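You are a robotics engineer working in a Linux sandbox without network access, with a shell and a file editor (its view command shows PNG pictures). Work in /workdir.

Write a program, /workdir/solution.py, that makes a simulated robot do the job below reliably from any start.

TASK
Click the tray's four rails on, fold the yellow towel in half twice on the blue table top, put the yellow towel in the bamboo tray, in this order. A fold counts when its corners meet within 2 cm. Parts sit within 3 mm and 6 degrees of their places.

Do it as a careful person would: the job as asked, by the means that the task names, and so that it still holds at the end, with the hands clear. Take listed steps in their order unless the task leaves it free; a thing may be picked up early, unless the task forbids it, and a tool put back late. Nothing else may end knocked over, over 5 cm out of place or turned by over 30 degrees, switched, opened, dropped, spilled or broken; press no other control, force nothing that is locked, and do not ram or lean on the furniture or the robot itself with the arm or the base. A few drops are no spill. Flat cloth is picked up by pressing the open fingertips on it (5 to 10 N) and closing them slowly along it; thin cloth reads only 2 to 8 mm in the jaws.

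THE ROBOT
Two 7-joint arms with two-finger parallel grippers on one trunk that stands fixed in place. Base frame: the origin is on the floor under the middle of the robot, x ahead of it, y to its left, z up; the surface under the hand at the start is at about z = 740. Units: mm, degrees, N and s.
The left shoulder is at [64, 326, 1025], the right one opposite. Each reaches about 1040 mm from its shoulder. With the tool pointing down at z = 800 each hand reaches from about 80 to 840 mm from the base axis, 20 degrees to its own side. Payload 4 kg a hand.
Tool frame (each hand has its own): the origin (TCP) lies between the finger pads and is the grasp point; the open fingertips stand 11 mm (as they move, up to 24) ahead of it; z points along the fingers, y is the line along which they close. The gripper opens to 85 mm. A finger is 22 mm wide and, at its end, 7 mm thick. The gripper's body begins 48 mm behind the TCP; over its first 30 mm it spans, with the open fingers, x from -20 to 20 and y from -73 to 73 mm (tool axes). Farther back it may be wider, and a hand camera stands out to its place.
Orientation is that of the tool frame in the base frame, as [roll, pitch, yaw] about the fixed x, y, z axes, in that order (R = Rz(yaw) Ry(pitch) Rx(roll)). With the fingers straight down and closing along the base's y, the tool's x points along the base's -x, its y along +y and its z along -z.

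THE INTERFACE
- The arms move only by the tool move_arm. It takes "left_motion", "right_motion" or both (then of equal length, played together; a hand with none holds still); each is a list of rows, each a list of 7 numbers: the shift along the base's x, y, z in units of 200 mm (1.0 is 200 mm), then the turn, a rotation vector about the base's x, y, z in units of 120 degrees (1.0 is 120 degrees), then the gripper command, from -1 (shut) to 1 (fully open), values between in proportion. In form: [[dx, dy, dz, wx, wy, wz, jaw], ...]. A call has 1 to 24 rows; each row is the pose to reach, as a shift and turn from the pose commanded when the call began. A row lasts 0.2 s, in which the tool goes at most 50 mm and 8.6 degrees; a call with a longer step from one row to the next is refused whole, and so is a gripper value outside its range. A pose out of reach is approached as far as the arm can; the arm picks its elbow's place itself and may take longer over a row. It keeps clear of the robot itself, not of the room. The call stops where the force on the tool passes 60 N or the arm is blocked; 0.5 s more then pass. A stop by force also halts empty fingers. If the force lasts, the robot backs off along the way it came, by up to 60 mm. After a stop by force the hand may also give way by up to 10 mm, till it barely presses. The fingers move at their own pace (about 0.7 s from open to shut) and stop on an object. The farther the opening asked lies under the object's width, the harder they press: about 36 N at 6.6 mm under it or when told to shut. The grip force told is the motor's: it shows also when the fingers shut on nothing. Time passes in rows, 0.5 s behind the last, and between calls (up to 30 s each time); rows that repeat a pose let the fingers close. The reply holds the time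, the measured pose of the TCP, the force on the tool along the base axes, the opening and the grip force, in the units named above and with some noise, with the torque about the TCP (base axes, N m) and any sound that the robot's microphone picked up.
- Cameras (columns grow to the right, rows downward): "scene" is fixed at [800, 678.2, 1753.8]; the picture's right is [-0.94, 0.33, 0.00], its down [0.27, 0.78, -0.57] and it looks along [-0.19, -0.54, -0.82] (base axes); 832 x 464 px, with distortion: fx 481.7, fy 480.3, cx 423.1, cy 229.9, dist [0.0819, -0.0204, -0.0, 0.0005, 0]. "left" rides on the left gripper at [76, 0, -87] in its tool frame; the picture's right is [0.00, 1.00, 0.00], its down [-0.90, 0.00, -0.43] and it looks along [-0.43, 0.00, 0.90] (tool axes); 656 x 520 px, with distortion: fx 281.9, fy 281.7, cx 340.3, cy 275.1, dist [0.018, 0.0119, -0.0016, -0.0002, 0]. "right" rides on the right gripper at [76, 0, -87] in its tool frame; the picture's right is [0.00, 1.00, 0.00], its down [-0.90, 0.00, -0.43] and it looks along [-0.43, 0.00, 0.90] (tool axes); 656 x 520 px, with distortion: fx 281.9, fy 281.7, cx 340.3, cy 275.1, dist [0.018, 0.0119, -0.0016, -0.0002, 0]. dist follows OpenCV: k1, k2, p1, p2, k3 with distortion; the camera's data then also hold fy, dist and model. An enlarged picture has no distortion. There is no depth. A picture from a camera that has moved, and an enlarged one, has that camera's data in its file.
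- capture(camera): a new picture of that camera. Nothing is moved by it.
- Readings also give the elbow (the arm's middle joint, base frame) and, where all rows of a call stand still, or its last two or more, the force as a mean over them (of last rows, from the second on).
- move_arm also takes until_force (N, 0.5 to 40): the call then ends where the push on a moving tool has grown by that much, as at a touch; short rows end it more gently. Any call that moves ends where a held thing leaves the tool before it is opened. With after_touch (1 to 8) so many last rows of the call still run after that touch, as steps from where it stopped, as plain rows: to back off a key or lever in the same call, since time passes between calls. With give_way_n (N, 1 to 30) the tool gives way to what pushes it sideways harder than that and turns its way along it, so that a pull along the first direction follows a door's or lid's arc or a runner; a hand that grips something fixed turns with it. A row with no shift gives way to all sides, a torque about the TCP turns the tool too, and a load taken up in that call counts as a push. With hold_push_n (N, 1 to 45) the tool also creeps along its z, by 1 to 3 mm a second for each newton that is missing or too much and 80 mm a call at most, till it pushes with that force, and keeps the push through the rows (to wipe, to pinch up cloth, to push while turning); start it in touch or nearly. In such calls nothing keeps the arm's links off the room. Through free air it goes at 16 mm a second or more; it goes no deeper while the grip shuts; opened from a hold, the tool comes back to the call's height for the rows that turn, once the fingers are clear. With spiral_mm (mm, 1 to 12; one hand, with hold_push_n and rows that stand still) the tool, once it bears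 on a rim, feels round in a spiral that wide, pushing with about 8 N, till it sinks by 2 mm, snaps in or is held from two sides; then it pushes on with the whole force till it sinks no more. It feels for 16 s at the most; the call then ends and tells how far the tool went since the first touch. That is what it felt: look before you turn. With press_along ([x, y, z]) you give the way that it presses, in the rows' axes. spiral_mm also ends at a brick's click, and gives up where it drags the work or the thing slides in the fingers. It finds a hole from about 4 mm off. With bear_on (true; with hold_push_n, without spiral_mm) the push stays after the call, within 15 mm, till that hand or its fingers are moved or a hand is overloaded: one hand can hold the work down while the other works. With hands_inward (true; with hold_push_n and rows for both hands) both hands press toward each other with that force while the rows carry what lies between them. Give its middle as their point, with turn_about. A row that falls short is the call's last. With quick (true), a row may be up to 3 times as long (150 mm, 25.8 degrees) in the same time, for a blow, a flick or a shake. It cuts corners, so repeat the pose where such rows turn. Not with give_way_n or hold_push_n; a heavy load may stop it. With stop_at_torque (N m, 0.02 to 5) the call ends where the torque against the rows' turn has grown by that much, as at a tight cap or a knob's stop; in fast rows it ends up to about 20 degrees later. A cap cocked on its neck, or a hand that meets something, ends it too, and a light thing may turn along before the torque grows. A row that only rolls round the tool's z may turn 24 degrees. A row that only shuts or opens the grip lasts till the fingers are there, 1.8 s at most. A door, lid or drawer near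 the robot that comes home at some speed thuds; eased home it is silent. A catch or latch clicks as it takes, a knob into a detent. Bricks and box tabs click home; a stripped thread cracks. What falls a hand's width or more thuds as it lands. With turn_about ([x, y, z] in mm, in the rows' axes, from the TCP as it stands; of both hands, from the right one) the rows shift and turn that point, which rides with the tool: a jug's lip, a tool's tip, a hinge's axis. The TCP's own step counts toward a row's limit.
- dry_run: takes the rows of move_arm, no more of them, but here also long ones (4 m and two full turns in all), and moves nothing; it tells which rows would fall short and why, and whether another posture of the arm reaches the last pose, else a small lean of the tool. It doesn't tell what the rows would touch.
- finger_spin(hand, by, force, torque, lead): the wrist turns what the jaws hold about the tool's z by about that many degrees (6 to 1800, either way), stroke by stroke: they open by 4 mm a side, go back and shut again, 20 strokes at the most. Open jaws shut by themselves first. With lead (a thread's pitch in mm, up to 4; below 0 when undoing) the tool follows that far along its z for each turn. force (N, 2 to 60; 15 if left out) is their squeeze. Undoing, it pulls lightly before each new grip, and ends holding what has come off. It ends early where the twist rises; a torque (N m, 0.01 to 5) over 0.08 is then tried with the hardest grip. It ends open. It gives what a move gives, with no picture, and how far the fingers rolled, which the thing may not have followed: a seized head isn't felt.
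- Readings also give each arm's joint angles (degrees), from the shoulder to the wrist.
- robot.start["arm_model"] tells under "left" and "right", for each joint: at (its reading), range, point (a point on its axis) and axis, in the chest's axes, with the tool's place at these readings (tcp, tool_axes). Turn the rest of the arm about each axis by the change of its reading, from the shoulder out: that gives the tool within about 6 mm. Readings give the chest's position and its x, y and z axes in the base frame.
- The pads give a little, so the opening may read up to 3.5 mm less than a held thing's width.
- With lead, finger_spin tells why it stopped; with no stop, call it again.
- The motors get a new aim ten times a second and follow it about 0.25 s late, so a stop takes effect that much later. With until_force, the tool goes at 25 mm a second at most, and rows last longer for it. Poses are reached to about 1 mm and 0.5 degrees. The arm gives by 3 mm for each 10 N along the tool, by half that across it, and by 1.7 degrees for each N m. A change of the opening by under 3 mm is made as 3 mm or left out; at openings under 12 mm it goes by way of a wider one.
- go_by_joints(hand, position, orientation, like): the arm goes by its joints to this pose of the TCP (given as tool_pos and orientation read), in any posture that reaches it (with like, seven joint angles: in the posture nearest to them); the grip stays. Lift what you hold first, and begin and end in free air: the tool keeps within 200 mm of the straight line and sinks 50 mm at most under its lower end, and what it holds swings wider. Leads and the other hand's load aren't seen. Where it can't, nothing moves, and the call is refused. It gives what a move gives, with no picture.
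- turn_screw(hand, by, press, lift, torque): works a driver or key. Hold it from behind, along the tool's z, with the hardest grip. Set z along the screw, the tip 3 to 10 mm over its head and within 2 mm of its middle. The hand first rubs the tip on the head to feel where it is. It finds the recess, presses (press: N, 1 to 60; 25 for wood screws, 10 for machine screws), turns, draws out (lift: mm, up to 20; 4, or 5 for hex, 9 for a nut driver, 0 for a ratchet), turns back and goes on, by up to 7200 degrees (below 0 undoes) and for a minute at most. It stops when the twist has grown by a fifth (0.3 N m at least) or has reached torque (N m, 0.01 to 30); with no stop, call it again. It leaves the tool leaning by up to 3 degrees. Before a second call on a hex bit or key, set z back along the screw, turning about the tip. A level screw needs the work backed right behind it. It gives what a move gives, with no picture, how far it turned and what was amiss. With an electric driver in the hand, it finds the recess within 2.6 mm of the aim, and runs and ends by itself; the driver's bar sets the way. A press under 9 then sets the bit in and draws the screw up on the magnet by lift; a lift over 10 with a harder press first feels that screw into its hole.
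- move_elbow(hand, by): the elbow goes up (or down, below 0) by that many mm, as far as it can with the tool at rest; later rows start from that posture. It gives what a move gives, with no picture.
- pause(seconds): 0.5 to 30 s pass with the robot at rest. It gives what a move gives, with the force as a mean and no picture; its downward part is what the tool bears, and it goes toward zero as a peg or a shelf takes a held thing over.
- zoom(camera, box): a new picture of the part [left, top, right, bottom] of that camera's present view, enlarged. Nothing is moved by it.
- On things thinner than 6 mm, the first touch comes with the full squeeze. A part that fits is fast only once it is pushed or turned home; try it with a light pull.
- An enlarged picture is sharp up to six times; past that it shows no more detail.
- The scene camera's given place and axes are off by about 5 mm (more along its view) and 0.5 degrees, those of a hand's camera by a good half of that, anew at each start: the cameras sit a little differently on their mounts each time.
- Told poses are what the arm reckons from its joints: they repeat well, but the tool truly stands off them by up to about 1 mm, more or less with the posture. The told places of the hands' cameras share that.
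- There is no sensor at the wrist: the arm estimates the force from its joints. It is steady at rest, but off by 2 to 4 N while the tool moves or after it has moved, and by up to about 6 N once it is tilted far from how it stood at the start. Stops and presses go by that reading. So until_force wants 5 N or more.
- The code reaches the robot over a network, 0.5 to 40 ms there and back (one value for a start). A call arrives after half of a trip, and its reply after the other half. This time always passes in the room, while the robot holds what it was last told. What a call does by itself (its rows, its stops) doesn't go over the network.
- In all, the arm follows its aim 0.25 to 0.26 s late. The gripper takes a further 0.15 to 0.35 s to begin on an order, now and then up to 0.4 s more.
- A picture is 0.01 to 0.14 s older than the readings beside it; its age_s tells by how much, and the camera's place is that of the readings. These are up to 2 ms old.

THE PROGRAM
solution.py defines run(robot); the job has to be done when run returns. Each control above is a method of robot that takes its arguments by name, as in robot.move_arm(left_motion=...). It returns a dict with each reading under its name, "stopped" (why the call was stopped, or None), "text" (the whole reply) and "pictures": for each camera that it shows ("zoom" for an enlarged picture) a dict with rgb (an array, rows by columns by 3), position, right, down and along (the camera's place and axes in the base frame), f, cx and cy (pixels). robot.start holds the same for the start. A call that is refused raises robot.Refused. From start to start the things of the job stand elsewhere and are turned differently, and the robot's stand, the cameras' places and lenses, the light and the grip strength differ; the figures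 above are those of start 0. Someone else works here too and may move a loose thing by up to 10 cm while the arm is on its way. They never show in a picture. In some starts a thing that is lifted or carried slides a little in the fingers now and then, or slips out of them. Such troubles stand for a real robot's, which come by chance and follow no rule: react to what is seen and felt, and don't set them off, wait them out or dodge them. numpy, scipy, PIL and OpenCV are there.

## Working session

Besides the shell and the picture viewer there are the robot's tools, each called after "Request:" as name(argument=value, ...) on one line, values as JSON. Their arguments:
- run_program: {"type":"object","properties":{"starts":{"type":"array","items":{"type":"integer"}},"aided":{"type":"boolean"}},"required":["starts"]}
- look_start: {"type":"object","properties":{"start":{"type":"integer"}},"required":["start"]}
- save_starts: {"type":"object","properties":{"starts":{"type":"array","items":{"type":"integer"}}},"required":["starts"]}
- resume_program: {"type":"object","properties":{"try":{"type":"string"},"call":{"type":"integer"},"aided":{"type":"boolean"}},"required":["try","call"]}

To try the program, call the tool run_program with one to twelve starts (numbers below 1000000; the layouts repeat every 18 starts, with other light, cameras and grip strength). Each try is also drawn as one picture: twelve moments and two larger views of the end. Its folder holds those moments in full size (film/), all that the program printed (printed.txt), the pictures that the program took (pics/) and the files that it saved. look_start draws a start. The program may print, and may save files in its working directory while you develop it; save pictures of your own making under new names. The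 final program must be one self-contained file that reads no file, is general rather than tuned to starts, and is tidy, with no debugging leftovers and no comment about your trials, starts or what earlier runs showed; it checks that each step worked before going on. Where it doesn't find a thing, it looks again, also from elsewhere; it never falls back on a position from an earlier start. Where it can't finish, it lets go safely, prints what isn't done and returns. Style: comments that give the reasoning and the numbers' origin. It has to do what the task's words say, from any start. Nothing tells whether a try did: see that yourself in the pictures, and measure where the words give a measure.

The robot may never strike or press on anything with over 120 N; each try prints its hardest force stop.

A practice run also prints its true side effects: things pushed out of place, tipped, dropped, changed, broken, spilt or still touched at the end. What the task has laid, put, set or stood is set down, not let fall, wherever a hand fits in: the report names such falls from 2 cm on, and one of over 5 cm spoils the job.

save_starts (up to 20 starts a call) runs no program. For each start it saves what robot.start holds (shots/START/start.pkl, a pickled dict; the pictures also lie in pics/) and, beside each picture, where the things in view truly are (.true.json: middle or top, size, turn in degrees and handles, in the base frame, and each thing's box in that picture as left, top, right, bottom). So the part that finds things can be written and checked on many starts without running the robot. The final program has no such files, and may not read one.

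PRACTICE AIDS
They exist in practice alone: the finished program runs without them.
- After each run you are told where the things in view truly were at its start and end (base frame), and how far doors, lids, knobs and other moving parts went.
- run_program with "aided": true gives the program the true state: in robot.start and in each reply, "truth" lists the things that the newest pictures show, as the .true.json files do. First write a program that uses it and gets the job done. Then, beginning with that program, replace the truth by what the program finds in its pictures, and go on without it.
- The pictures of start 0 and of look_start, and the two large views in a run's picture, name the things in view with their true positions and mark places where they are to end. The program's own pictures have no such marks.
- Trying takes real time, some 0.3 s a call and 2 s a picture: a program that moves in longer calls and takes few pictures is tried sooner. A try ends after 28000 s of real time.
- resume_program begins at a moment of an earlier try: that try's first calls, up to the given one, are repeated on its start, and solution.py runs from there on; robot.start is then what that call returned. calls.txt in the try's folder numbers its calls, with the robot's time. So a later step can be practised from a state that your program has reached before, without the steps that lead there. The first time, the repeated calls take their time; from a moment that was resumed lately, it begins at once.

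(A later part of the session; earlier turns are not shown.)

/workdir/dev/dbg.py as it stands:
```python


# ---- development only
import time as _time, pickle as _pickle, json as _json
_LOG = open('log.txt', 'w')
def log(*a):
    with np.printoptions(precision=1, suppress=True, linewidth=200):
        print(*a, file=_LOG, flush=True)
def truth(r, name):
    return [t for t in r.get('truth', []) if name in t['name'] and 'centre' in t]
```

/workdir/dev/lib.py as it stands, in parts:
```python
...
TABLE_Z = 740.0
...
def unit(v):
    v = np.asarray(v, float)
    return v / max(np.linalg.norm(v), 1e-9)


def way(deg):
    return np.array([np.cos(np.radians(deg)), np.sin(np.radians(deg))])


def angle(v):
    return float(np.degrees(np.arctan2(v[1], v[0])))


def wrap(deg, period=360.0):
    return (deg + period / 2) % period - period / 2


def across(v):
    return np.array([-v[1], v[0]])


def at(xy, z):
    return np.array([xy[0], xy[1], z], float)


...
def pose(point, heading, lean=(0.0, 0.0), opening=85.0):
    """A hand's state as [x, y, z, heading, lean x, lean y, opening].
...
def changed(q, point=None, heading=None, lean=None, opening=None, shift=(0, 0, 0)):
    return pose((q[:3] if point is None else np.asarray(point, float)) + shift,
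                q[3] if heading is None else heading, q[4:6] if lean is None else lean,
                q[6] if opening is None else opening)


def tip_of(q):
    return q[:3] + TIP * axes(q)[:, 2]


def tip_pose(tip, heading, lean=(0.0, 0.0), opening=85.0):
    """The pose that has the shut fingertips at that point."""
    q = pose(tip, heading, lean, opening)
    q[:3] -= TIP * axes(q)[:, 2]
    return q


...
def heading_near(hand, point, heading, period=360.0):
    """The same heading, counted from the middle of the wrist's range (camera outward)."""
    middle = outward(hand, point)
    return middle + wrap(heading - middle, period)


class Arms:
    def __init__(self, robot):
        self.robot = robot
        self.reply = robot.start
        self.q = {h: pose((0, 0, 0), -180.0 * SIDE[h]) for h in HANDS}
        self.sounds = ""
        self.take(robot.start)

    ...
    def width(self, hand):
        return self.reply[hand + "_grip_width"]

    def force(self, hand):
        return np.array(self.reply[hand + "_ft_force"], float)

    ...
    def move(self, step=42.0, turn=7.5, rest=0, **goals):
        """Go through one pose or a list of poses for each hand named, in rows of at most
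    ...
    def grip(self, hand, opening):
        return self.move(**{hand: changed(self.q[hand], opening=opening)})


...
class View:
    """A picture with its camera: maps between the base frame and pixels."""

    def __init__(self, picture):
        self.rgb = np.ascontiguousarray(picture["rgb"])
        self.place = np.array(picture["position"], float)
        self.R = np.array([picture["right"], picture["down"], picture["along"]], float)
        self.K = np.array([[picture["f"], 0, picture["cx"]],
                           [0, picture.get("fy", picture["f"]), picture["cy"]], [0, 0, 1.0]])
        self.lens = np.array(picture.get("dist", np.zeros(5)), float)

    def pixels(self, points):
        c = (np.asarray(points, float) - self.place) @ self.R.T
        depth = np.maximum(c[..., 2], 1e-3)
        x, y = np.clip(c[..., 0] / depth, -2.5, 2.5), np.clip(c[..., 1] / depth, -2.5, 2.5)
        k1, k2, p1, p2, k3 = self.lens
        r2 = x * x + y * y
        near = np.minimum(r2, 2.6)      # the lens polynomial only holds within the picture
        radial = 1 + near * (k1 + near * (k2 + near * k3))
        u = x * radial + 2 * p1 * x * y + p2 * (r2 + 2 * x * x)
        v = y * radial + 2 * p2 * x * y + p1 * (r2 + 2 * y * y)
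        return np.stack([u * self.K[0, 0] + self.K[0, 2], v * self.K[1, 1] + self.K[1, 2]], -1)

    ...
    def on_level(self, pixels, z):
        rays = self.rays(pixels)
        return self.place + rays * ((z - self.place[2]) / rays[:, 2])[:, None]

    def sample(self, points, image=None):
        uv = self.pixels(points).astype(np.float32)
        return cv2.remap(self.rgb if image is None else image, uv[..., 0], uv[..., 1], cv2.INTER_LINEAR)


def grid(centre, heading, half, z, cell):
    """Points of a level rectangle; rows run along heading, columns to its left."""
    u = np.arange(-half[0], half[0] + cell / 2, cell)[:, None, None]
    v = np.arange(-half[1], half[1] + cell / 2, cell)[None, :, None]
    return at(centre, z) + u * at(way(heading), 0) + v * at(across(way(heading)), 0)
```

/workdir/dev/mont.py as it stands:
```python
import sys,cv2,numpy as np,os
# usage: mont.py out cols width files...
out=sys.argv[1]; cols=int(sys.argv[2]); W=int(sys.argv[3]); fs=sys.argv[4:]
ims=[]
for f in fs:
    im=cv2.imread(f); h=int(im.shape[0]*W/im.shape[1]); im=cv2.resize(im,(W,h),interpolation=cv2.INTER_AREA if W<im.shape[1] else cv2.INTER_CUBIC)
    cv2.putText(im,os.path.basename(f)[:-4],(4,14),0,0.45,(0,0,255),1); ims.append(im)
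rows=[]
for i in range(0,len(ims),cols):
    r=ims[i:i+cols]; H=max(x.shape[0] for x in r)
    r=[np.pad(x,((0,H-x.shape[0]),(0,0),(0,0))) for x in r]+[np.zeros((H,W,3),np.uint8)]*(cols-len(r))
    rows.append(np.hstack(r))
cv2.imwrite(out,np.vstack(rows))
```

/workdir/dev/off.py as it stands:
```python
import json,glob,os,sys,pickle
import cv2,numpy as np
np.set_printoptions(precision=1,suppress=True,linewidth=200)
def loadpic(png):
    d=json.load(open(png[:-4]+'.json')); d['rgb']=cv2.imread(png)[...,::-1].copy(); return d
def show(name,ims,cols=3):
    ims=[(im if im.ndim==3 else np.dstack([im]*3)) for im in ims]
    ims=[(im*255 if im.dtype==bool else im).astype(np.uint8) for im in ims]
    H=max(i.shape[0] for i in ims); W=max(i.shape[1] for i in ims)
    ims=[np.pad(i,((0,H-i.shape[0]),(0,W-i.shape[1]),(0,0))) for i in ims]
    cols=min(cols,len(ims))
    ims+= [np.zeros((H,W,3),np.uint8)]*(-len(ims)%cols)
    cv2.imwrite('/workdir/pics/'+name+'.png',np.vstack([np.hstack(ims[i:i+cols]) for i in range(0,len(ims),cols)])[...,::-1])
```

View /workdir/pics/a.png

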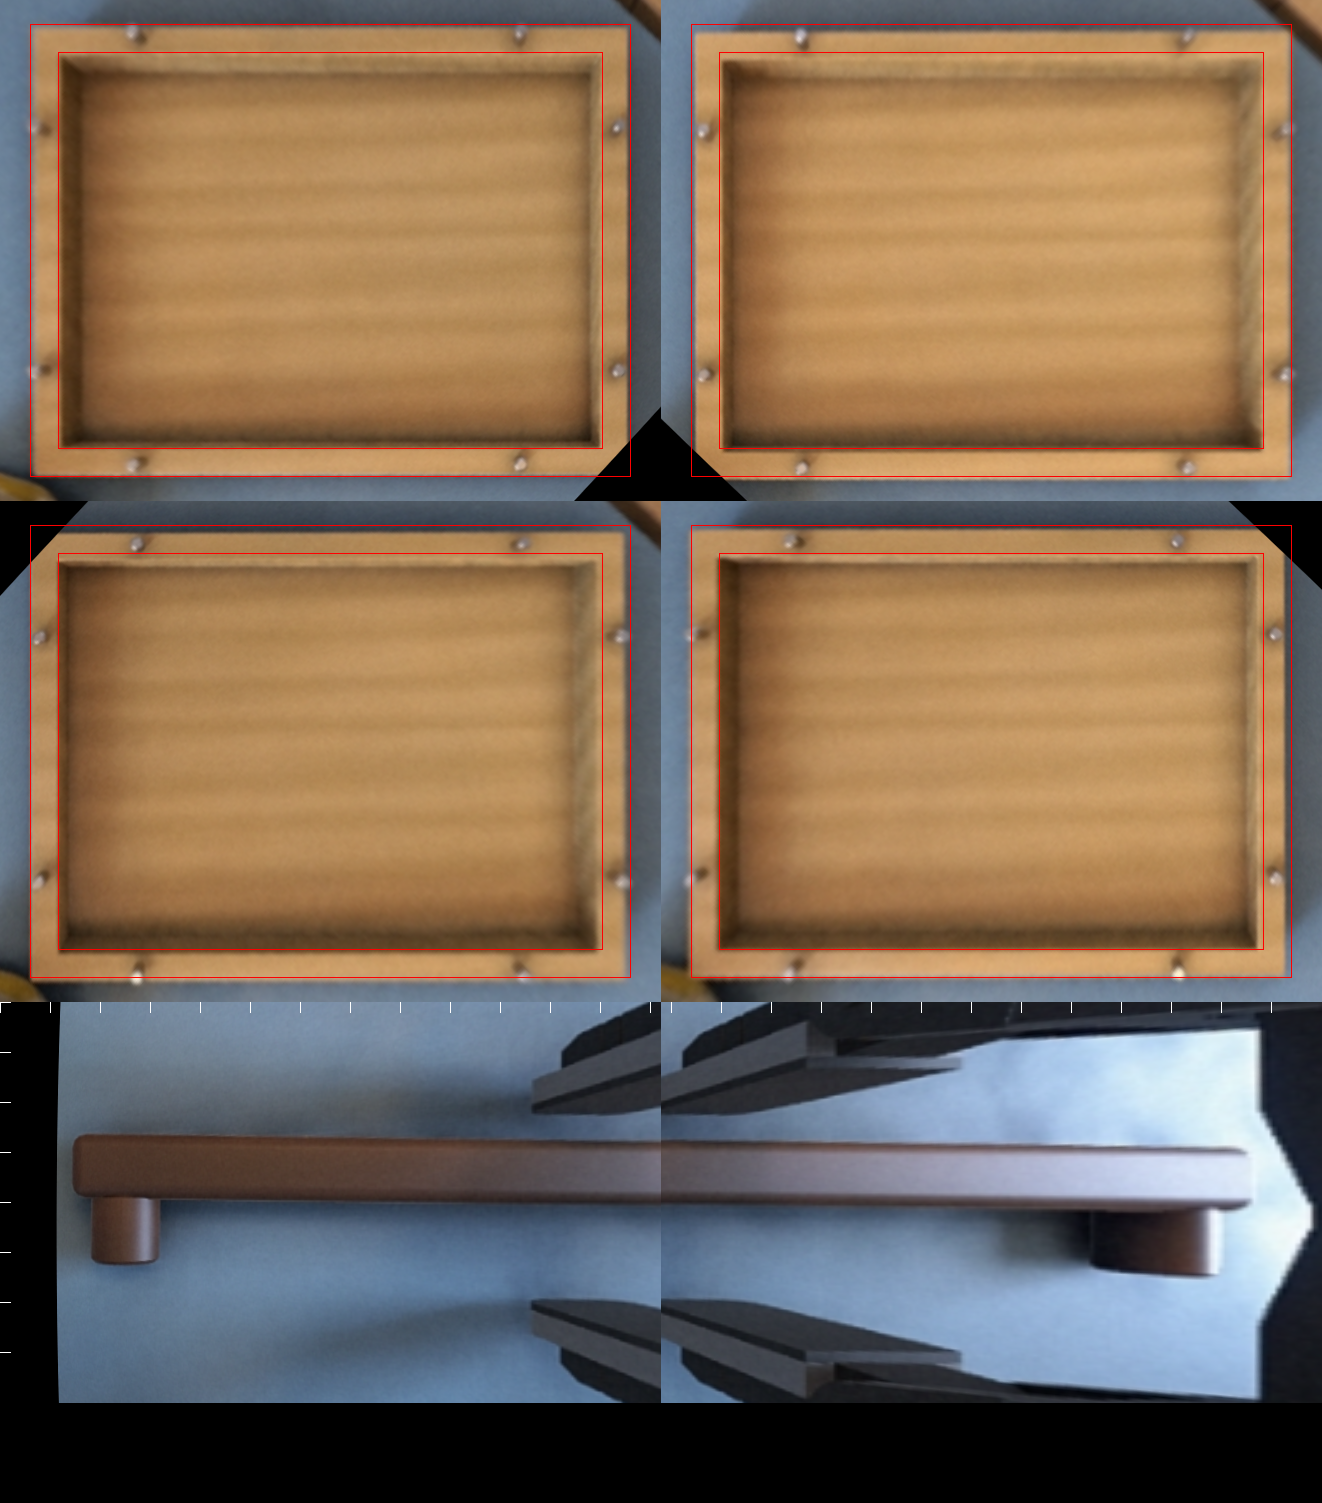

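```bash
cd /workdir && python3 - <<'EOF'
s=open('dev/lib.py').read()
s=s.replace('''    def __init__(self, picture):
        self.rgb = np.ascontiguousarray(picture["rgb"])
        self.place = np.array(picture["position"], float)
        self.R = np.array([picture["right"], picture["down"], picture["along"]], float)
''','''    def __init__(self, picture, mount=np.zeros(6)):
        self.rgb = np.ascontiguousarray(picture["rgb"])
        self.log = np.log(self.rgb.astype(np.float32) + 12.0)   # shade and colour cast become offsets
        self.told = (np.array(picture["position"], float),
                     np.array([picture["right"], picture["down"], picture["along"]], float))
        self.correct(mount)
''')
s=s.replace('''    def pixels(self, points):''','''    def correct(self, mount):
        """mount: how far the camera truly sits off its told place (mm) and axes (degrees)."""
        place, R = self.told
        self.place = place + mount[:3] @ R
        self.R = Rotation.from_rotvec(mount[3:], degrees=True).as_matrix() @ R

    def pixels(self, points):''')
s=s.replace('''    def sample(self, points, image=None):
        uv = self.pixels(points).astype(np.float32)
        return cv2.remap(self.rgb if image is None else image, uv[..., 0], uv[..., 1], cv2.INTER_LINEAR)
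''','''    def sample(self, points, image=None):
        uv = self.pixels(points).astype(np.float32)
        return cv2.remap(self.rgb if image is None else image, uv[..., 0], uv[..., 1], cv2.INTER_LINEAR,
                         borderMode=cv2.BORDER_REPLICATE)

    def shows(self, points):
        """Which points lie in the picture and are not behind the camera's own gripper."""
        uv = self.pixels(points)
        rows, cols = self.rgb.shape[:2]
        inside = (uv[..., 0] > 2) & (uv[..., 0] < cols - 3) & (uv[..., 1] > 2) & (uv[..., 1] < rows - 3)
        if self.opening is None:
            return inside
        # The fingertips begin 0.10 to 0.16 below the optical axis, the knuckles 0.33 below it.
        c = (np.asarray(points, float) - self.place) @ self.R.T
        side, low = np.abs(c[..., 0] / c[..., 2]), c[..., 1] / c[..., 2]
        gap = self.opening / 255.0
        fingers = (low > 0.07) & (side > gap - 0.03) & (side < gap + 0.16 + 1.2 * (low - 0.07))
        return inside & ~fingers & (low < 0.30)

    def edges(self, points, outward_, span):
        """For each point of an expected outline: how far out (mm) the colour changes most, and by how much."""
        steps = np.linspace(-span, span, 41)
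        line = points[:, None] + steps[None, :, None] * outward_[:, None]
        profile = ndimage.gaussian_filter1d(self.sample(line, self.log), 1.0, axis=1)
        slope = np.linalg.norm(np.gradient(profile, steps, axis=1), axis=2)
        k = np.clip(slope.argmax(1), 1, len(steps) - 2)
        a, b, c = (slope[np.arange(len(k)), k + i] for i in (-1, 0, 1))
        between = np.clip(0.5 * (a - c) / np.minimum(a - 2 * b + c, -1e-6), -1, 1)
        return steps[k] + between * (steps[1] - steps[0]), b
''')
s=s.replace('def __init__(self, picture, mount=np.zeros(6)):\n','def __init__(self, picture, mount=np.zeros(6), opening=None):\n        self.opening = opening          # of the gripper that carries the camera, if it shows\n')
open('dev/lib.py','w').write(s)
EOF
cat > dev/tray.py <<'EOF'


# ---------------------------------------------------------------- the tray

TRAY_HALF = np.array([150.0, 113.0])     # outer half length and half width
RIM = 14.0                               # width of the rim; the pins stand on its middle line
RIM_Z, PIN_Z, FLOOR_Z = 766.0, 776.0, 748.0
BAR_WIDE, BAR_THICK, POST = 15.0, 12.0, 14.0
RAIL_TALL = BAR_THICK + POST
LONG, SHORT = 210.0, 140.0
POST_IN = 10.0                           # a post's axis lies this far from the rail's end


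def slot(tray, k):
    """Middle, outward direction and rail length of side k of the tray (x, y, heading of its length)."""
    out = way(tray[2] + 90.0 * k)
    return tray[:2] + out * (TRAY_HALF[k % 2] - RIM / 2), out, (SHORT, LONG)[k % 2]


def search_tray(view, middle, half):
    """The place where the eight straight edges of the rim, outer and inner, fit best."""
    cell, best = 3.0, (0.0, None)
    reach = float(np.hypot(*half)) + 190
    level = grid(middle, 0, (reach, reach), RIM_Z, cell)
    flat = cv2.GaussianBlur(view.sample(level, view.log), (0, 0), 0.7)
    seen = view.shows(level).astype(np.float32)
    n = len(flat)
    for heading in np.arange(0.0, 180.0, 2.0):
        turn = cv2.getRotationMatrix2D(((n - 1) / 2, (n - 1) / 2), -heading, 1.0)
        image, valid = cv2.warpAffine(flat, turn, (n, n)), cv2.warpAffine(seen, turn, (n, n)) > 0.99
        slopes = [np.linalg.norm(np.gradient(image, axis=a), axis=2) for a in (0, 1)]
        score = np.zeros((n, n))
        for a in (0, 1):
            # An edge counts by its direction more than its strength: the inner ones are faint.
            edge = valid * np.clip((slopes[a] - 1.5 * slopes[1 - a]) / 0.06, 0, 1)
            line = ndimage.uniform_filter1d(edge, int(2 * (TRAY_HALF[1 - a] - RIM) / cell), axis=1 - a)
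            for gap in (TRAY_HALF[a], TRAY_HALF[a] - RIM):
                for sign in (1, -1):
                    score += np.sqrt(np.roll(line, int(round(sign * gap / cell)), axis=a).clip(0)) / 8
        i, j = np.unravel_index(score.argmax(), score.shape)
        if score[i, j] > best[0]:
            u, v = (np.array([i, j]) - (n - 1) / 2) * cell
            best = (score[i, j], np.array([*(middle + u * way(heading) + v * across(way(heading))), heading]))
    return best


def tray_outline(view, tray, filled, span):
    """Pixels on the tray's outline against the blue top, each with its side and height."""
    found = []
    for k in range(4):
        _, out, length = slot(tray, k)
        base = tray[:2] + out * TRAY_HALF[k % 2]
        outside = (view.place[:2] - base) @ out
        if abs(outside) < 6:
            continue
        z = TABLE_Z if outside > 0 else RIM_Z       # from outside, the wall's foot is the outline
        t = np.arange(-TRAY_HALF[1 - k % 2] + 6, TRAY_HALF[1 - k % 2] - 5, 4.0)
        if k in filled:
            t = t[np.abs(t) > length / 2 + 4]
        points = at(base, z) + t[:, None] * at(across(out), 0)
        normals = np.tile(at(out, 0), (len(t), 1))
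        offset, _ = view.edges(points, normals, span)
        points = points + offset[:, None] * normals
        sides = view.sample(points[:, None] + np.array([-2.5, 2.5])[None, :, None] * normals[:, None], view.log)
        blue = sides[..., 2] - sides[..., 0]
        wood = sides[:, 0, 1] - sides[:, 0, 2] > 0.6 * (sides[:, 0, 0] - sides[:, 0, 1])   # not a rail's red-brown
        good = view.shows(points) & (blue[:, 1] - blue[:, 0] > 0.4) & wood
        found += [(*uv, k, z) for uv in view.pixels(points[good])]
    return np.array(found).reshape(-1, 4)


def fit_tray(views, tray, filled=(), mount=None):
    """Refine the tray's pose on its outline. Given a mount and views from several headings, the
    camera's mounting error is solved with it. Returns pose, mount and the outline's support."""
    x = np.concatenate([tray, [0.0], [] if mount is None else mount])
    for span in (9.0, 4.0, 2.5):
        outlines = [tray_outline(v, x[:3], filled, span) for v in views]
        if sum(map(len, outlines)) < 20:
            return tray, mount, 0

        def misses(x):
            parts = []
            for view, o in zip(views, outlines):
                if mount is not None:
                    view.correct(x[4:])
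                if len(o):
                    side = o[:, 2].astype(int)
                    p = view.on_level(o[:, :2], o[:, 3])[:, :2] - x[:2]
                    parts.append((p * way(x[2] + 90.0 * side).T).sum(1) - TRAY_HALF[side % 2] - x[3])
            # x[3] takes up the blur of the edge; the mount is told to about 3 mm and 0.3 degrees.
            parts.append(x[3:] / np.array([0.3, 3, 3, 3, 0.3, 0.3, 0.3])[:len(x) - 3])
            return np.concatenate(parts)

        x = least_squares(misses, x, loss="soft_l1", f_scale=0.3).x
    side = np.concatenate([o[:, 2] for o in outlines]) % 2
    close = np.abs(misses(x)[:len(side)]) < 0.8
    support = min(int((close & (side == a)).sum()) for a in (0, 1))
    return x[:3], (None if mount is None else x[4:]), support
EOF
cat > dev/ld.py <<'EOF'
import sys; sys.path.insert(0,'/workdir/dev')
from off import *
for _f in ('lib','tray','rails','towel'):
    if os.path.exists(f'/workdir/dev/{_f}.py'): exec(compile(open(f'/workdir/dev/{_f}.py').read(),_f,'exec'))
def truths(s):
    T={}
    for c in ('scene','left','right'):
        for t in json.load(open(f'/workdir/shots/{s}/pics/000_{c}.true.json'))['things']:
            T[(t['name'],tuple(t.get('centre',t.get('top'))))]=t
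    return list(T.values())
EOF
cat > /tmp/t.py <<'EOF'
exec(open('/workdir/dev/ld.py').read())
import time
D='/workdir/runs/006_start0/pics/'
V=[View(loadpic(D+n+'_right.png'),opening=85) for n in ('002','004','007','009')]
t=time.time(); sc,tr=search_tray(V[0],np.array([560.,-320]),(150,150)); print(sc,tr,time.time()-t)
np.set_printoptions(precision=2)
for v in V: print(fit_tray([v],tr))
tr,m,s=fit_tray(V,tr,mount=np.zeros(6)); print(tr,m,s)
for v in V: print(fit_tray([v],tr))
for s in range(18):
    T=[t for t in truths(s) if t['name']=='bamboo tray' and 'centre' in t][0]
    out=[]
    for c in ('right','scene'):
        v=View(loadpic(f'/workdir/shots/{s}/pics/000_{c}.png'),opening=85 if c=='right' else None)
        sc,tr=search_tray(v,np.array([560.,-320]),(150,150))
        tr2,_,sup=fit_tray([v],tr)
        out.append('%.2f %s %s %d'%(sc,np.r_[tr[:2]-T['centre'][:2],wrap(tr[2]-T['yaw']-90,180)].round(0),np.r_[tr2[:2]-T['centre'][:2],wrap(tr2[2]-T['yaw']-90,180)].round(1),sup))
    print(s,*out,sep=' | ')
EOF
python3 /tmp/t.py
```

```text
0.9492358565330505 [ 608.6 -244.    42. ] 0.5951159000396729
(array([ 609.92, -246.48,   43.06]), None, 95)
(array([ 607.78, -245.56,   43.08]), None, 95)
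(array([ 609.12, -244.13,   43.11]), None, 94)
(array([ 611.01, -244.77,   43.02]), None, 96)
[ 609.44 -245.23   43.06] [ 0.9   2.36 -3.28 -0.32 -0.06 -0.05] 384
(array([ 609.51, -245.27,   43.03]), None, 94)
(array([ 609.29, -245.16,   43.03]), None, 97)
(array([ 609.52, -245.34,   43.09]), None, 95)
(array([ 609.46, -245.1 ,   43.04]), None, 97)
0 | 0.86 [-1.  3. -1.] [0.1 1.3 0. ] 87 | 0.87 [  2. -10.  -1.] [ 2.2 -9.9 -1. ] 0
1 | 0.80 [-7. -2.  0.] [-2.1 -2.1 -0.2] 51 | 0.98 [-9.  1.  0.] [-9.8  0.7 -0.7] 2
2 | 0.67 [-14.  11.   1.] [ 378.3 -225.2    0.1] 0 | 0.69 [ 212. -307.  -59.] [ 212. -307.  -59.] 0
3 | 0.92 [-5.  4.  0.] [-4.6  3.   0.5] 92 | 0.95 [  8. -10.   0.] [11.4 -8.   0.3] 2
4 | 0.91 [-12.  -1.  -1.] [-367.6  -22.2    0. ] 0 | 0.84 [-6. 27.  1.] [-9.8 90.9 -0.1] 0
5 | 0.92 [ 1.  3. -1.] [ 0.7 -0.  -0.4] 91 | 0.83 [ 2. 39.  1.] [ 2.3 38.8  1. ] 0
6 | 0.76 [-1. -0.  0.] [ 1.6 -0.9  0.2] 78 | 0.89 [ 15. -22.   0.] [ 14.6 -22.3   0. ] 0
7 | 0.61 [-259.  -81.  -83.] [-259.  -81.  -83.] 0 | 0.97 [-10.   9.  -1.] [-12.6  10.5  -0.8] 39
8 | 0.87 [-0.  1.  0.] [ 2.5 -2.6  0.6] 69 | 0.95 [-7. -9.  0.] [ 170.  -137.7    0.2] 0
9 | 0.88 [-21. -13.   0.] [-20.5 -13.1   0. ] 0 | 0.98 [-4. -4.  0.] [-3.5 -4.5  0.2] 2
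10 | 0.93 [-6. 17.  0.] [-6.4 17.2  0. ] 0 | 0.97 [ 3. 11.  0.] [ 3.4 12.  -0.5] 43
11 | 0.98 [1. 0. 0.] [-0.4  0.4 -0.2] 103 | 0.97 [10. 18.  0.] [10.3 18.   0. ] 0
12 | 0.89 [-3.  4. -1.] [-1.6  1.9 -0. ] 84 | 0.92 [-0. 23. -1.] [-0.4 23.1 -1. ] 0
13 | 0.85 [-5.  1. -1.] [-1.6  0.2 -0.3] 62 | 0.98 [13. -9. -1.] [13.7 -8.1 -0.7] 9
14 | 0.89 [-0. -2.  0.] [ 0.  -4.  -0.3] 54 | 0.97 [ 2. -1.  0.] [ 2.4 -0.8  0. ] 0
15 | 0.90 [-3. -0.  0.] [-0.8 -0.8 -0. ] 29 | 0.93 [0. 6. 0.] [ 1.4  8.8 -0. ] 2
16 | 0.88 [1. 5. 0.] [0.4 4.4 0.4] 31 | 0.93 [-5.  1.  0.] [-4.7  1.5  0. ] 0
17 | 0.85 [-23.  -4.  -2.] [-23.  -4.  -2.] 0 | 0.94 [-2. -9.  0.] [-1.8 -8.7  0. ] 0
```

```bash
cd /workdir && cat > dev/e5.py <<'EOF'
def brief(A,h):
    r=A.reply
    log('  ',h,A.q[h],'w',A.width(h),'F',A.force(h),r['stopped'],{k:v for k,v in r.items() if 'sound' in k or 'heard' in k or 'feel' in k or 'reach' in k or 'felt' in k})
def run(robot):
    A = Arms(robot)
    T = truth(robot.start,'bamboo')[0]; tray=np.array([*T['centre'][:2],T['yaw']-90]); c=tray[:2]
    V=[]
    for hd in (150,30,-90):
        A.move(right=pose(at(c,960),hd))
        V.append(View(robot.capture(camera='right')['pictures']['right'],opening=85))
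    tray,mount,s=fit_tray(V,tray,mount=np.zeros(6)); log(tray,mount,s)
    rails=[([460,184],-9,LONG,1),([459,405],127+180,LONG,3),([584,247],-49+90,SHORT,0),([704,421],152+90,SHORT,2)]
    errs=[(0,0),(0,1.5),(1.5,0),(2,2)]
    for (c,n,L,k),err in zip(rails,errs):
        n=way(n); a=-across(n); g=np.array(c)-7*n-37*a
        hd=heading_near('left',g,angle(a),180); flip=abs(wrap(hd-angle(a)))>90
        A.move(left=pose(at(g,900),hd,opening=36),right=pose([480,-200,1000],0,(0,45),36))
        robot.capture(camera='left')
        A.move(left=pose(at(g,766),hd,opening=36)); A.grip('left',0); brief(A,'left')
        A.move(left=pose(at(g,880),hd,opening=0))
        H=np.array([480,20,900.]); hh=-180 if flip else 0
        zl=np.array([0,-1,-1])/2**.5; zr=np.array([0,1,-1])/2**.5
        A.move(left=pose(H-18.5*zl-[37,0,0],hh,(0,-45),0)); brief(A,'left')
        G=H-12*zr+[8,0,0]
        A.move(right=pose(G-70*zr,0,(0,45),36)); brief(A,'right')
        r=robot.capture(camera='right'); log([ (t['centre'],t['yaw'],t['tilt']) for t in truth(r,'rail')])
        A.move(right=pose(G,0,(0,45),36),step=20); brief(A,'right')
        A.grip('right',0); brief(A,'right'); brief(A,'left')
        A.grip('left',36)
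        A.move(left=changed(A.q['left'],shift=-100*zl)); brief(A,'right')
        m,out,_=slot(tray,k)
        hd=heading_near('right',m,angle(across(out)),180)
        A.move(right=pose(at(m+8*way(hd)-25*out,900),hd,opening=0),left=pose([450,250,950],0,opening=36))
        r=robot.capture(camera='right'); log([ (t['centre'],t['yaw'],t['tilt']) for t in truth(r,'rail')], m); brief(A,'right')
        p=m+(8+err[0])*way(hd)+err[1]*out
        A.move(right=pose(at(p,814),hd,opening=0)); brief(A,'right')
        A.move(right=pose(at(p,813),hd,opening=0)); brief(A,'right')
        robot.capture(camera='right')
        A.move(right=pose(at(p,790),hd,opening=0),step=2,until_force=8); brief(A,'right')
        q=A.q['right'].copy()
        A.move(right=q,rest=8,hold_push_n=30); brief(A,'right'); log(A.reply['text'].split('chest')[0][-200:], A.reply['text'].split('chest')[-1])
        A.grip('right',36)
        A.move(right=pose(at(p,900),hd,opening=36))
        r=robot.capture(camera='right'); log([ (t['centre'],t['yaw'],t['tilt']) for t in truth(r,'rail')])
EOF
cat dev/lib.py dev/tray.py dev/dbg.py dev/e5.py > solution.py
```

```text
(no output)
```

Request:
run_program(starts=[0], aided=true)

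```text
start 0: the program ran to its end; ended at 138 s after 98 calls; force stops 0; side effects: none; picture: runs/007_start0/film.png
truly, at the start (base frame, mm): bamboo tray middle [610.0, -247.0, 758.0], turned 133.0 degrees; long tray rail middle [459.0, 405.0, 747.0], turned 127.0 degrees; long tray rail middle [460.0, 184.0, 747.0], turned -9.0 degrees; short tray rail middle [704.0, 421.0, 747.0], turned 152.0 degrees; short tray rail middle [584.0, 247.0, 747.0], turned -49.0 degrees; yellow towel middle [619.0, 59.0, 760.0], its own corners [[558.0, 159.0, 741.0], [555.0, 16.0, 741.0], [733.0, -3.0, 741.0], [679.0, 187.0, 741.0]], 22% lying open; blue table top top [670.0, 35.0, 740.0], turned 90.0 degrees; bamboo tray top [610.0, -247.0, 748.0], turned -47.0 degrees; cutlery divider middle [475.0, 610.0, 795.0], turned -90.0 degrees; cutlery divider middle [511.0, 610.0, 795.0], turned -90.0 degrees; divider packing middle [493.0, 610.0, 752.0], turned -90.0 degrees; drain bung middle [413.0, 610.0, 751.0], turned -90.0 degrees
truly, at the end (base frame, mm): bamboo tray middle [611.0, -247.0, 758.0], turned 133.0 degrees; long tray rail middle [684.0, -324.0, 789.0], turned 133.0 degrees; long tray rail middle [539.0, -169.0, 779.0], turned 133.0 degrees; short tray rail middle [506.0, -344.0, 780.0], turned -47.0 degrees; short tray rail middle [716.0, -149.0, 779.0], turned -47.0 degrees; yellow towel middle [619.0, 59.0, 760.0], its own corners [[558.0, 159.0, 741.0], [555.0, 16.0, 741.0], [733.0, -3.0, 741.0], [679.0, 187.0, 741.0]], 22% lying open; blue table top top [670.0, 35.0, 740.0], turned 90.0 degrees; bamboo tray top [611.0, -247.0, 748.0], turned -47.0 degrees; cutlery divider middle [475.0, 610.0, 795.0], turned -90.0 degrees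; cutlery divider middle [511.0, 610.0, 795.0], turned -90.0 degrees; drain bung middle [413.0, 610.0, 751.0], turned -90.0 degrees; divider packing middle [493.0, 610.0, 752.0], turned -90.0 degrees; cutlery holder middle [608.0, 610.0, 784.0], turned -90.0 degrees; thumb screw middle [538.0, -785.0, 766.0], turned -90.0 degrees
```

```bash
cd /workdir; d=$(ls -d runs/* | tail -1); cat $d/log.txt | cut -c1-330 ; python3 dev/mont.py pics/a.png 5 360 $(ls $d/pics/*.png | grep -v /000_ | tail -20 )
```

```text
[ 609.4 -245.4   43.1] [ 1.5  1.5 -2.7 -0.2  0.   0. ] 264
   left [458.6 220.9 766.  -99.1   0.1  -0.    0. ] w 13.3 F [ 0.8  1.  -1.3] None {}
   left [442.8  33.3 912.8   0.5   0.2 -45.    0. ] w 13.0 F [-1.9  3.1 -1.2] None {}
   right [488.1 -37.2 958.3  -0.1  -0.2  44.9  36. ] w 35.6 F [ 0.4 -2.1  1.8] None {}
[([459.0, 405.0, 747.0], 127.0, 90), ([481.0, 26.0, 895.0], 90.0, 45), ([704.0, 421.0, 747.0], 152.0, 90), ([584.0, 247.0, 747.0], -49.0, 90)]
   right [487.   10.8 908.7   0.   -0.2  44.9  36. ] w 35.6 F [-0.5 -1.1  0. ] None {}
   right [486.9  11.  909.    0.   -0.2  44.9   0. ] w 14.8 F [-0.3  0.2  1. ] None {}
   left [442.9  33.  912.5   0.2   0.1 -45.    0. ] w 13.0 F [-1.6  0.7 -3.7] None {}
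   right [487.   10.8 908.5   0.   -0.2  44.9   0. ] w 14.8 F [-0.5 -0.7 -0.4] None {}
[([459.0, 405.0, 747.0], 127.0, 90), ([557.0, -186.0, 880.0], 133.0, 0), ([704.0, 421.0, 747.0], 152.0, 90), ([584.0, 247.0, 747.0], -49.0, 90)] [ 537.  -167.9]
   right [ 561.6 -180.9  900.7   43.     0.1    0.2    0. ] w 14.8 F [-0.7  0.6 -0.8] None {}
   right [ 542.1 -162.   813.5   43.5    0.     0.1    0. ] w 14.8 F [ 0.5  0.8 -1.6] None {}
   right [ 541.8 -162.4  813.    42.9   -0.1    0.1    0. ] w 14.8 F [-0.3  0.8 -1.8] None {}
   right [ 542.8 -163.2  807.9   43.    -0.1    0.1    0. ] w 14.8 F [-1.7  1.  -2.6] stopped in row 6 (right hand): the force on the tool changed by as much as was asked; the commanded pose now lies on the row's line, as far along as the tool got {}
   right [ 543.9 -162.4  790.9   43.     0.6    0.2    0. ] w 14.8 F [-5.6 -3.3 24.4] None {'heard': 'snap'}
idth: 14.8
right_finger_force: 35.8
right_joint angles: [24.0, 44.0, 8.1, 92.6, -8.1, 43.3, 30.7]
right_elbow: [329.9, -215.9, 1327.0]
right joints allow a turn about the tool's z of: [250.0, -200.0]
  axes: [[1.0, 0.0, 0.0006], [0.0, 1.0, -0.0001], [-0.0006, 0.0001, 1.0]]
heard: snap
[([459.0, 405.0, 747.0], 127.0, 90), ([538.0, -169.0, 779.0], 133.0, 0), ([704.0, 421.0, 747.0], 152.0, 90), ([584.0, 247.0, 747.0], -49.0, 90)]
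   left [484.6 431.7 766.2  36.9  -0.1  -0.2   0. ] w 13.3 F [ 0.4  2.1 -0.8] None {}
   left [ 442.8   33.2  913.2 -179.8    0.2  -44.9    0. ] w 13.0 F [-2.9  2.2 -0.8] None {}
   right [487.3 -37.9 957.3   0.1  -0.2  45.   36. ] w 36.4 F [0.  0.3 0.8] None {}
[([482.0, 16.0, 904.0], 90.0, 135), ([538.0, -169.0, 779.0], 133.0, 0), ([704.0, 421.0, 747.0], 152.0, 90), ([584.0, 247.0, 747.0], -49.0, 90)]
   right [487.9  12.2 908.4  -0.   -0.1  45.   36. ] w 36.4 F [ 1.5  0.  -0.4] None {}
   right [488.9  11.2 908.8   0.    0.   45.    0. ] w 14.8 F [1.2 0.2 0. ] None {}
   left [ 443.3   33.4  912.9 -179.7    0.2  -44.9    0. ] w 13.0 F [-2.4  1.1 -1.2] None {}
   right [488.9  11.3 908.8   0.    0.   45.    0. ] w 14.8 F [0.5 0.1 0.2] None {}
[([665.0, -306.0, 893.0], 133.0, 180), ([538.0, -169.0, 779.0], 133.0, 0), ([704.0, 421.0, 747.0], 152.0, 90), ([584.0, 247.0, 747.0], -49.0, 90)] [ 681.8 -322.8]
   right [ 670.6 -299.6  900.1   43.1   -0.    -0.1    0. ] w 14.8 F [-0.7  0.6 -0.5] None {}
   right [ 689.  -317.8  813.9   43.2    0.     0.3    0. ] w 14.8 F [ 0.7  0.1 -1.1] None {}
   right [ 688.4 -318.9  813.8   43.2   -0.1   -0.1    0. ] w 14.8 F [ 1.   0.8 -1. ] None {}
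   right [ 688.7 -318.4  796.2   43.1    0.1    0.1    0. ] w 14.8 F [ 0.4 -1.6 -1. ] stopped in row 12 (right hand): the force on the tool changed by as much as was asked; the commanded pose now lies on the row's line, as far along as the tool got {}
   right [ 690.2 -317.1  789.8   43.1    0.6    0.1    0. ] w 14.8 F [-10.9  -1.   28.8] None {}
dth: 14.8
right_finger_force: 35.9
right_joint angles: [6.7, 57.5, 13.1, 62.4, -12.9, 61.0, 49.8]
right_elbow: [413.9, -294.0, 1250.0]
right joints allow a turn about the tool's z of: [250.0, -160.0]
  axes: [[1.0, 0.0, 0.001], [0.0, 1.0, -0.0003], [-0.001, 0.0003, 1.0]]
[([684.0, -325.0, 789.0], 133.0, 180), ([538.0, -169.0, 779.0], 133.0, 0), ([704.0, 421.0, 747.0], 152.0, 90), ([584.0, 247.0, 747.0], -49.0, 90)]
   left [553.8 270.9 766.5 -49.1  -0.2  -0.1   0. ] w 13.0 F [-1.  -1.2 -1.6] None {}
   left [443.6  33.8 912.7  -0.1   0.  -44.8   0. ] w 13.0 F [-1.3  1.5 -1.1] None {}
   right [487.3 -38.1 957.4   0.   -0.5  45.1  36. ] w 36.4 F [-2.   0.  -0.9] None {}
[([684.0, -325.0, 789.0], 133.0, 180), ([538.0, -169.0, 779.0], 133.0, 0), ([704.0, 421.0, 747.0], 152.0, 90), ([483.0, 25.0, 895.0], 0.0, 45)]
   right [488.2  11.7 908.5  -0.2   0.2  45.   36. ] w 36.4 F [-0.5 -0.3  0.2] None {}
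   right [488.2  11.6 908.7  -0.2   0.2  45.    0. ] w 14.8 F [-0.5 -0.1  0.6] None {}
   left [443.6  33.6 912.7  -0.1  -0.1 -44.8   0. ] w 13.0 F [-1.5  0.9 -1.5] None {}
   right [488.2  11.8 908.5  -0.2   0.2  45.    0. ] w 14.8 F [-1.1 -0.1  0.2] None {}
[([684.0, -325.0, 789.0], 133.0, 180), ([538.0, -169.0, 779.0], 133.0, 0), ([704.0, 421.0, 747.0], 152.0, 90), ([698.0, -168.0, 880.0], -47.0, 0)] [ 713.9 -147.7]
   right [ 701.7 -171.2  900.1  -46.7    0.1   -0.2    0. ] w 14.8 F [ 0.6  1.4 -1.6] None {}
   right [ 720.9 -154.7  814.7  -47.1    0.2   -0.1    0. ] w 14.8 F [-0.2  1.   1.7] None {}
   right [ 718.8 -154.   812.9  -47.1    0.1   -0.1    0. ] w 14.8 F [-1.2  0.6  0.6] None {}
   right [ 719.4 -153.6  807.2  -46.8   -0.1   -0.2    0. ] w 14.8 F [ 0.2  1.2 -0.9] stopped in row 7 (right hand): the force on the tool changed by as much as was asked; the commanded pose now lies on the row's line, as far along as the tool got {}
   right [ 720.1 -154.   791.9  -46.9    0.4    0.3    0. ] w 14.8 F [-14.   -2.7  26.4] None {'heard': 'snap'}
h: 14.8
right_finger_force: 35.7
right_joint angles: [25.2, 67.5, 34.2, 43.7, -32.6, 75.1, -48.5]
right_elbow: [415.9, -170.1, 1183.0]
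right joints allow a turn about the tool's z of: [130.0, -240.0]
  axes: [[1.0, 0.0, 0.0009], [0.0, 1.0, -0.0001], [-0.0009, 0.0001, 1.0]]
heard: snap
[([684.0, -324.0, 789.0], 133.0, 180), ([539.0, -169.0, 779.0], 133.0, 0), ([704.0, 421.0, 747.0], 152.0, 90), ([716.0, -149.0, 779.0], -47.0, 0)]
   left [739.6 408.9 765.7 -27.9   0.3   0.2   0. ] w 13.0 F [ 0.3  0.4 -1.6] None {}
   left [ 442.5   33.6  913.  -180.     0.1  -44.8    0. ] w 13.0 F [-1.1  1.5 -2. ] None {}
   right [487.8 -37.6 957.8   0.5  -0.3  45.   36. ] w 36.4 F [-1.4  1.6  1.2] None {}
[([684.0, -324.0, 789.0], 133.0, 180), ([539.0, -169.0, 779.0], 133.0, 0), ([481.0, 25.0, 895.0], 0.0, 46), ([716.0, -149.0, 779.0], -47.0, 0)]
   right [488.2  10.4 908.9  -0.   -0.1  45.2  36. ] w 36.4 F [ 0.1 -1.5 -0.1] None {}
   right [488.3  10.5 909.7  -0.   -0.1  45.2   0. ] w 14.8 F [ 0.1 -1.8 -0.7] None {}
   left [ 443.2   32.9  913.  -179.9   -0.   -44.8    0. ] w 13.0 F [-3.   1.3 -0.6] None {}
   right [488.2  10.6 909.6  -0.   -0.1  45.2   0. ] w 14.8 F [ 0.4 -2.  -1.3] None {}
[([684.0, -324.0, 789.0], 133.0, 180), ([539.0, -169.0, 779.0], 133.0, 0), ([524.0, -327.0, 879.0], -47.0, 0), ([716.0, -149.0, 779.0], -47.0, 0)] [ 505. -343.]
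   right [ 529.4 -331.7  899.4  -47.     0.     0.1    0. ] w 14.8 F [-0.7  0.3 -2.3] None {}
   right [ 510.2 -351.7  814.   -47.1    0.1    0.2    0. ] w 14.8 F [ 0.  -2.4 -1.9] None {}
   right [ 510.2 -351.4  813.1  -46.5   -0.2   -0.4    0. ] w 14.8 F [ 0.3 -2.7 -1.5] None {}
   right [ 510.3 -351.6  809.8  -46.5   -0.1   -0.4    0. ] w 14.8 F [ 1.  -0.4  0.3] stopped in row 5 (right hand): the force on the tool changed by as much as was asked; the commanded pose now lies on the row's line, as far along as the tool got {}
   right [ 510.6 -352.2  804.1  -46.7    0.4   -0.     0. ] w 14.8 F [-4.4 -1.1 26.5] None {}
: 14.8
right_finger_force: 36.0
right_joint angles: [18.5, 40.2, 32.6, 105.3, -30.8, 43.1, -15.8]
right_elbow: [321.9, -249.1, 1344.1]
right joints allow a turn about the tool's z of: [190.0, -280.0]
  axes: [[1.0, 0.0, 0.0006], [0.0, 1.0, -0.0003], [-0.0006, 0.0003, 1.0]]
[([684.0, -324.0, 789.0], 133.0, 180), ([539.0, -169.0, 779.0], 133.0, 0), ([506.0, -344.0, 780.0], -47.0, 0), ([716.0, -149.0, 779.0], -47.0, 0)]
```

View /workdir/pics/a.png

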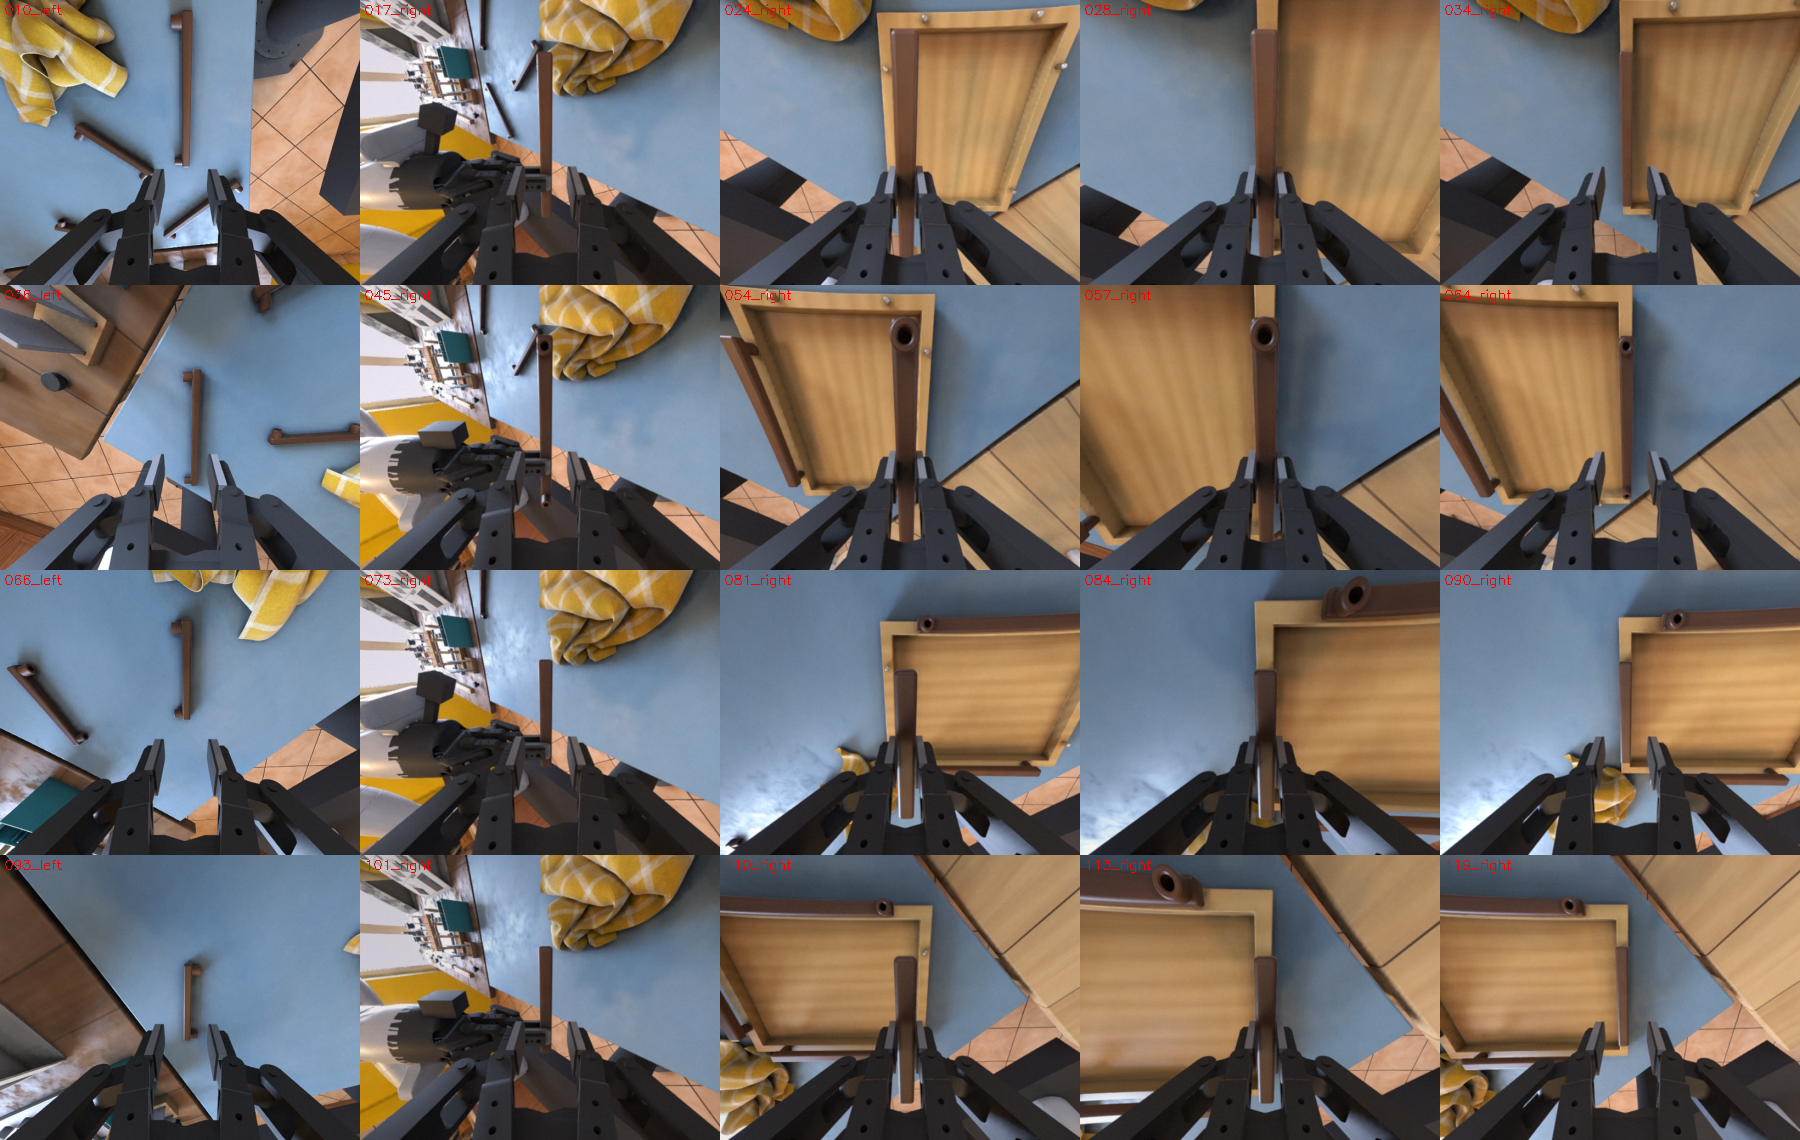

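```bash
cd /workdir && cat >> dev/dbg.py <<'EOF'
def tw(robot, tag='', cam='scene'):
    r = robot.capture(camera=cam)
    t = truth(r, 'towel')
    if not t: log(tag, 'towel unseen'); return None
    t = t[0]; c = np.array(t['own_corners'])
    log(tag, 'corners', c.tolist(), 'sides', np.linalg.norm(c - np.roll(c, 1, 0), axis=1).round(), 'open', t['lies_open'], 'top', t['top_z'])
    return c
def brief(A,h,tag=''):
    r=A.reply
    log('  ',tag,h,A.q[h],'w',A.width(h),'F',A.force(h),(r['stopped'] or '')[:60],{k:v for k,v in r.items() if 'heard' in k or 'reach' in k or 'felt' in k})
EOF
cat > dev/e6.py <<'EOF'
def pinch(A,h,xy,hd,span=30,lean=(0,0),top=790):
    A.move(**{h:tip_pose(at(xy,top),hd,lean,span)})
    A.move(**{h:tip_pose(at(xy,730),hd,lean,span)},step=5,until_force=6); brief(A,h,'touch')
    A.move(**{h:[changed(A.q[h],opening=w) for w in np.linspace(span-3,0,8)]},rest=2,hold_push_n=7); brief(A,h,'shut')
def run(robot):
    A = Arms(robot); A.q['right'][3]=-47; A.q['left'][3]=0
    c=tw(robot,'start')
    A.move(left=pose([600,70,950],0,opening=60),right=pose([450,-250,1000],0))
    pinch(A,'left',[610,70],0,60,top=830)
    A.move(left=tip_pose([560,120,950],0,opening=0),step=25); c=tw(robot,'up')
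    A.move(left=tip_pose([560,120,1200],0,(40,-20),opening=0),step=25); brief(A,'left'); robot.pause(seconds=1); c=tw(robot,'hang')
    A.move(right=pose([500,-200,1050],-90,(10,50))); robot.capture(camera='right')
    low=c[:,2].min(); i=c[:,2].argmin()
    A.move(left=changed(A.q['left'],shift=[0,-50,745-low]),step=25); c=tw(robot,'touch')
    A.move(left=changed(A.q['left'],shift=[0,150,-120]),step=15); c=tw(robot,'drag')
    A.move(right=pose(at(c[i,:2]-[0,40],900),0)); robot.capture(camera='right')
    d=unit(tip_of(A.q['left'])[:2]-c[i,:2]); hd=heading_near('right',c[i],angle(d),180)
    pinch(A,'right',c[i,:2]+22*d,hd); robot.capture(camera='right')
    A.move(left=tip_pose([560,330,760],0,opening=0),step=25); A.grip('left',50); A.move(left=pose([500,330,1000],0)); c=tw(robot,'let go'); robot.capture(camera='left')
    A.move(right=tip_pose([560,100,1000],hd,opening=0),step=25)
    A.move(right=tip_pose([560,100,1300],hd,(45,45),opening=0),step=25); brief(A,'right'); robot.pause(seconds=1); c=tw(robot,'hang2')
    A.move(left=pose([500,350,1050],90,(10,-60))); robot.capture(camera='left')
    A.move(left=pose([330,200,1050],-90,(60,-20))); robot.capture(camera='left')
    A.move(left=pose([450,450,1050],0)); 
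    low=c[:,2].min()
    A.move(right=changed(A.q['right'],shift=[0,200,745-low]),step=25); c=tw(robot,'touch')
    A.move(right=tip_pose([450,-30,760],hd,opening=0),step=15); c=tw(robot,'laid')
    A.move(left=pose([520,250,1050],0)); robot.capture(camera='left')
EOF
cat dev/lib.py dev/tray.py dev/dbg.py dev/e6.py > solution.py
```

```text
(no output)
```

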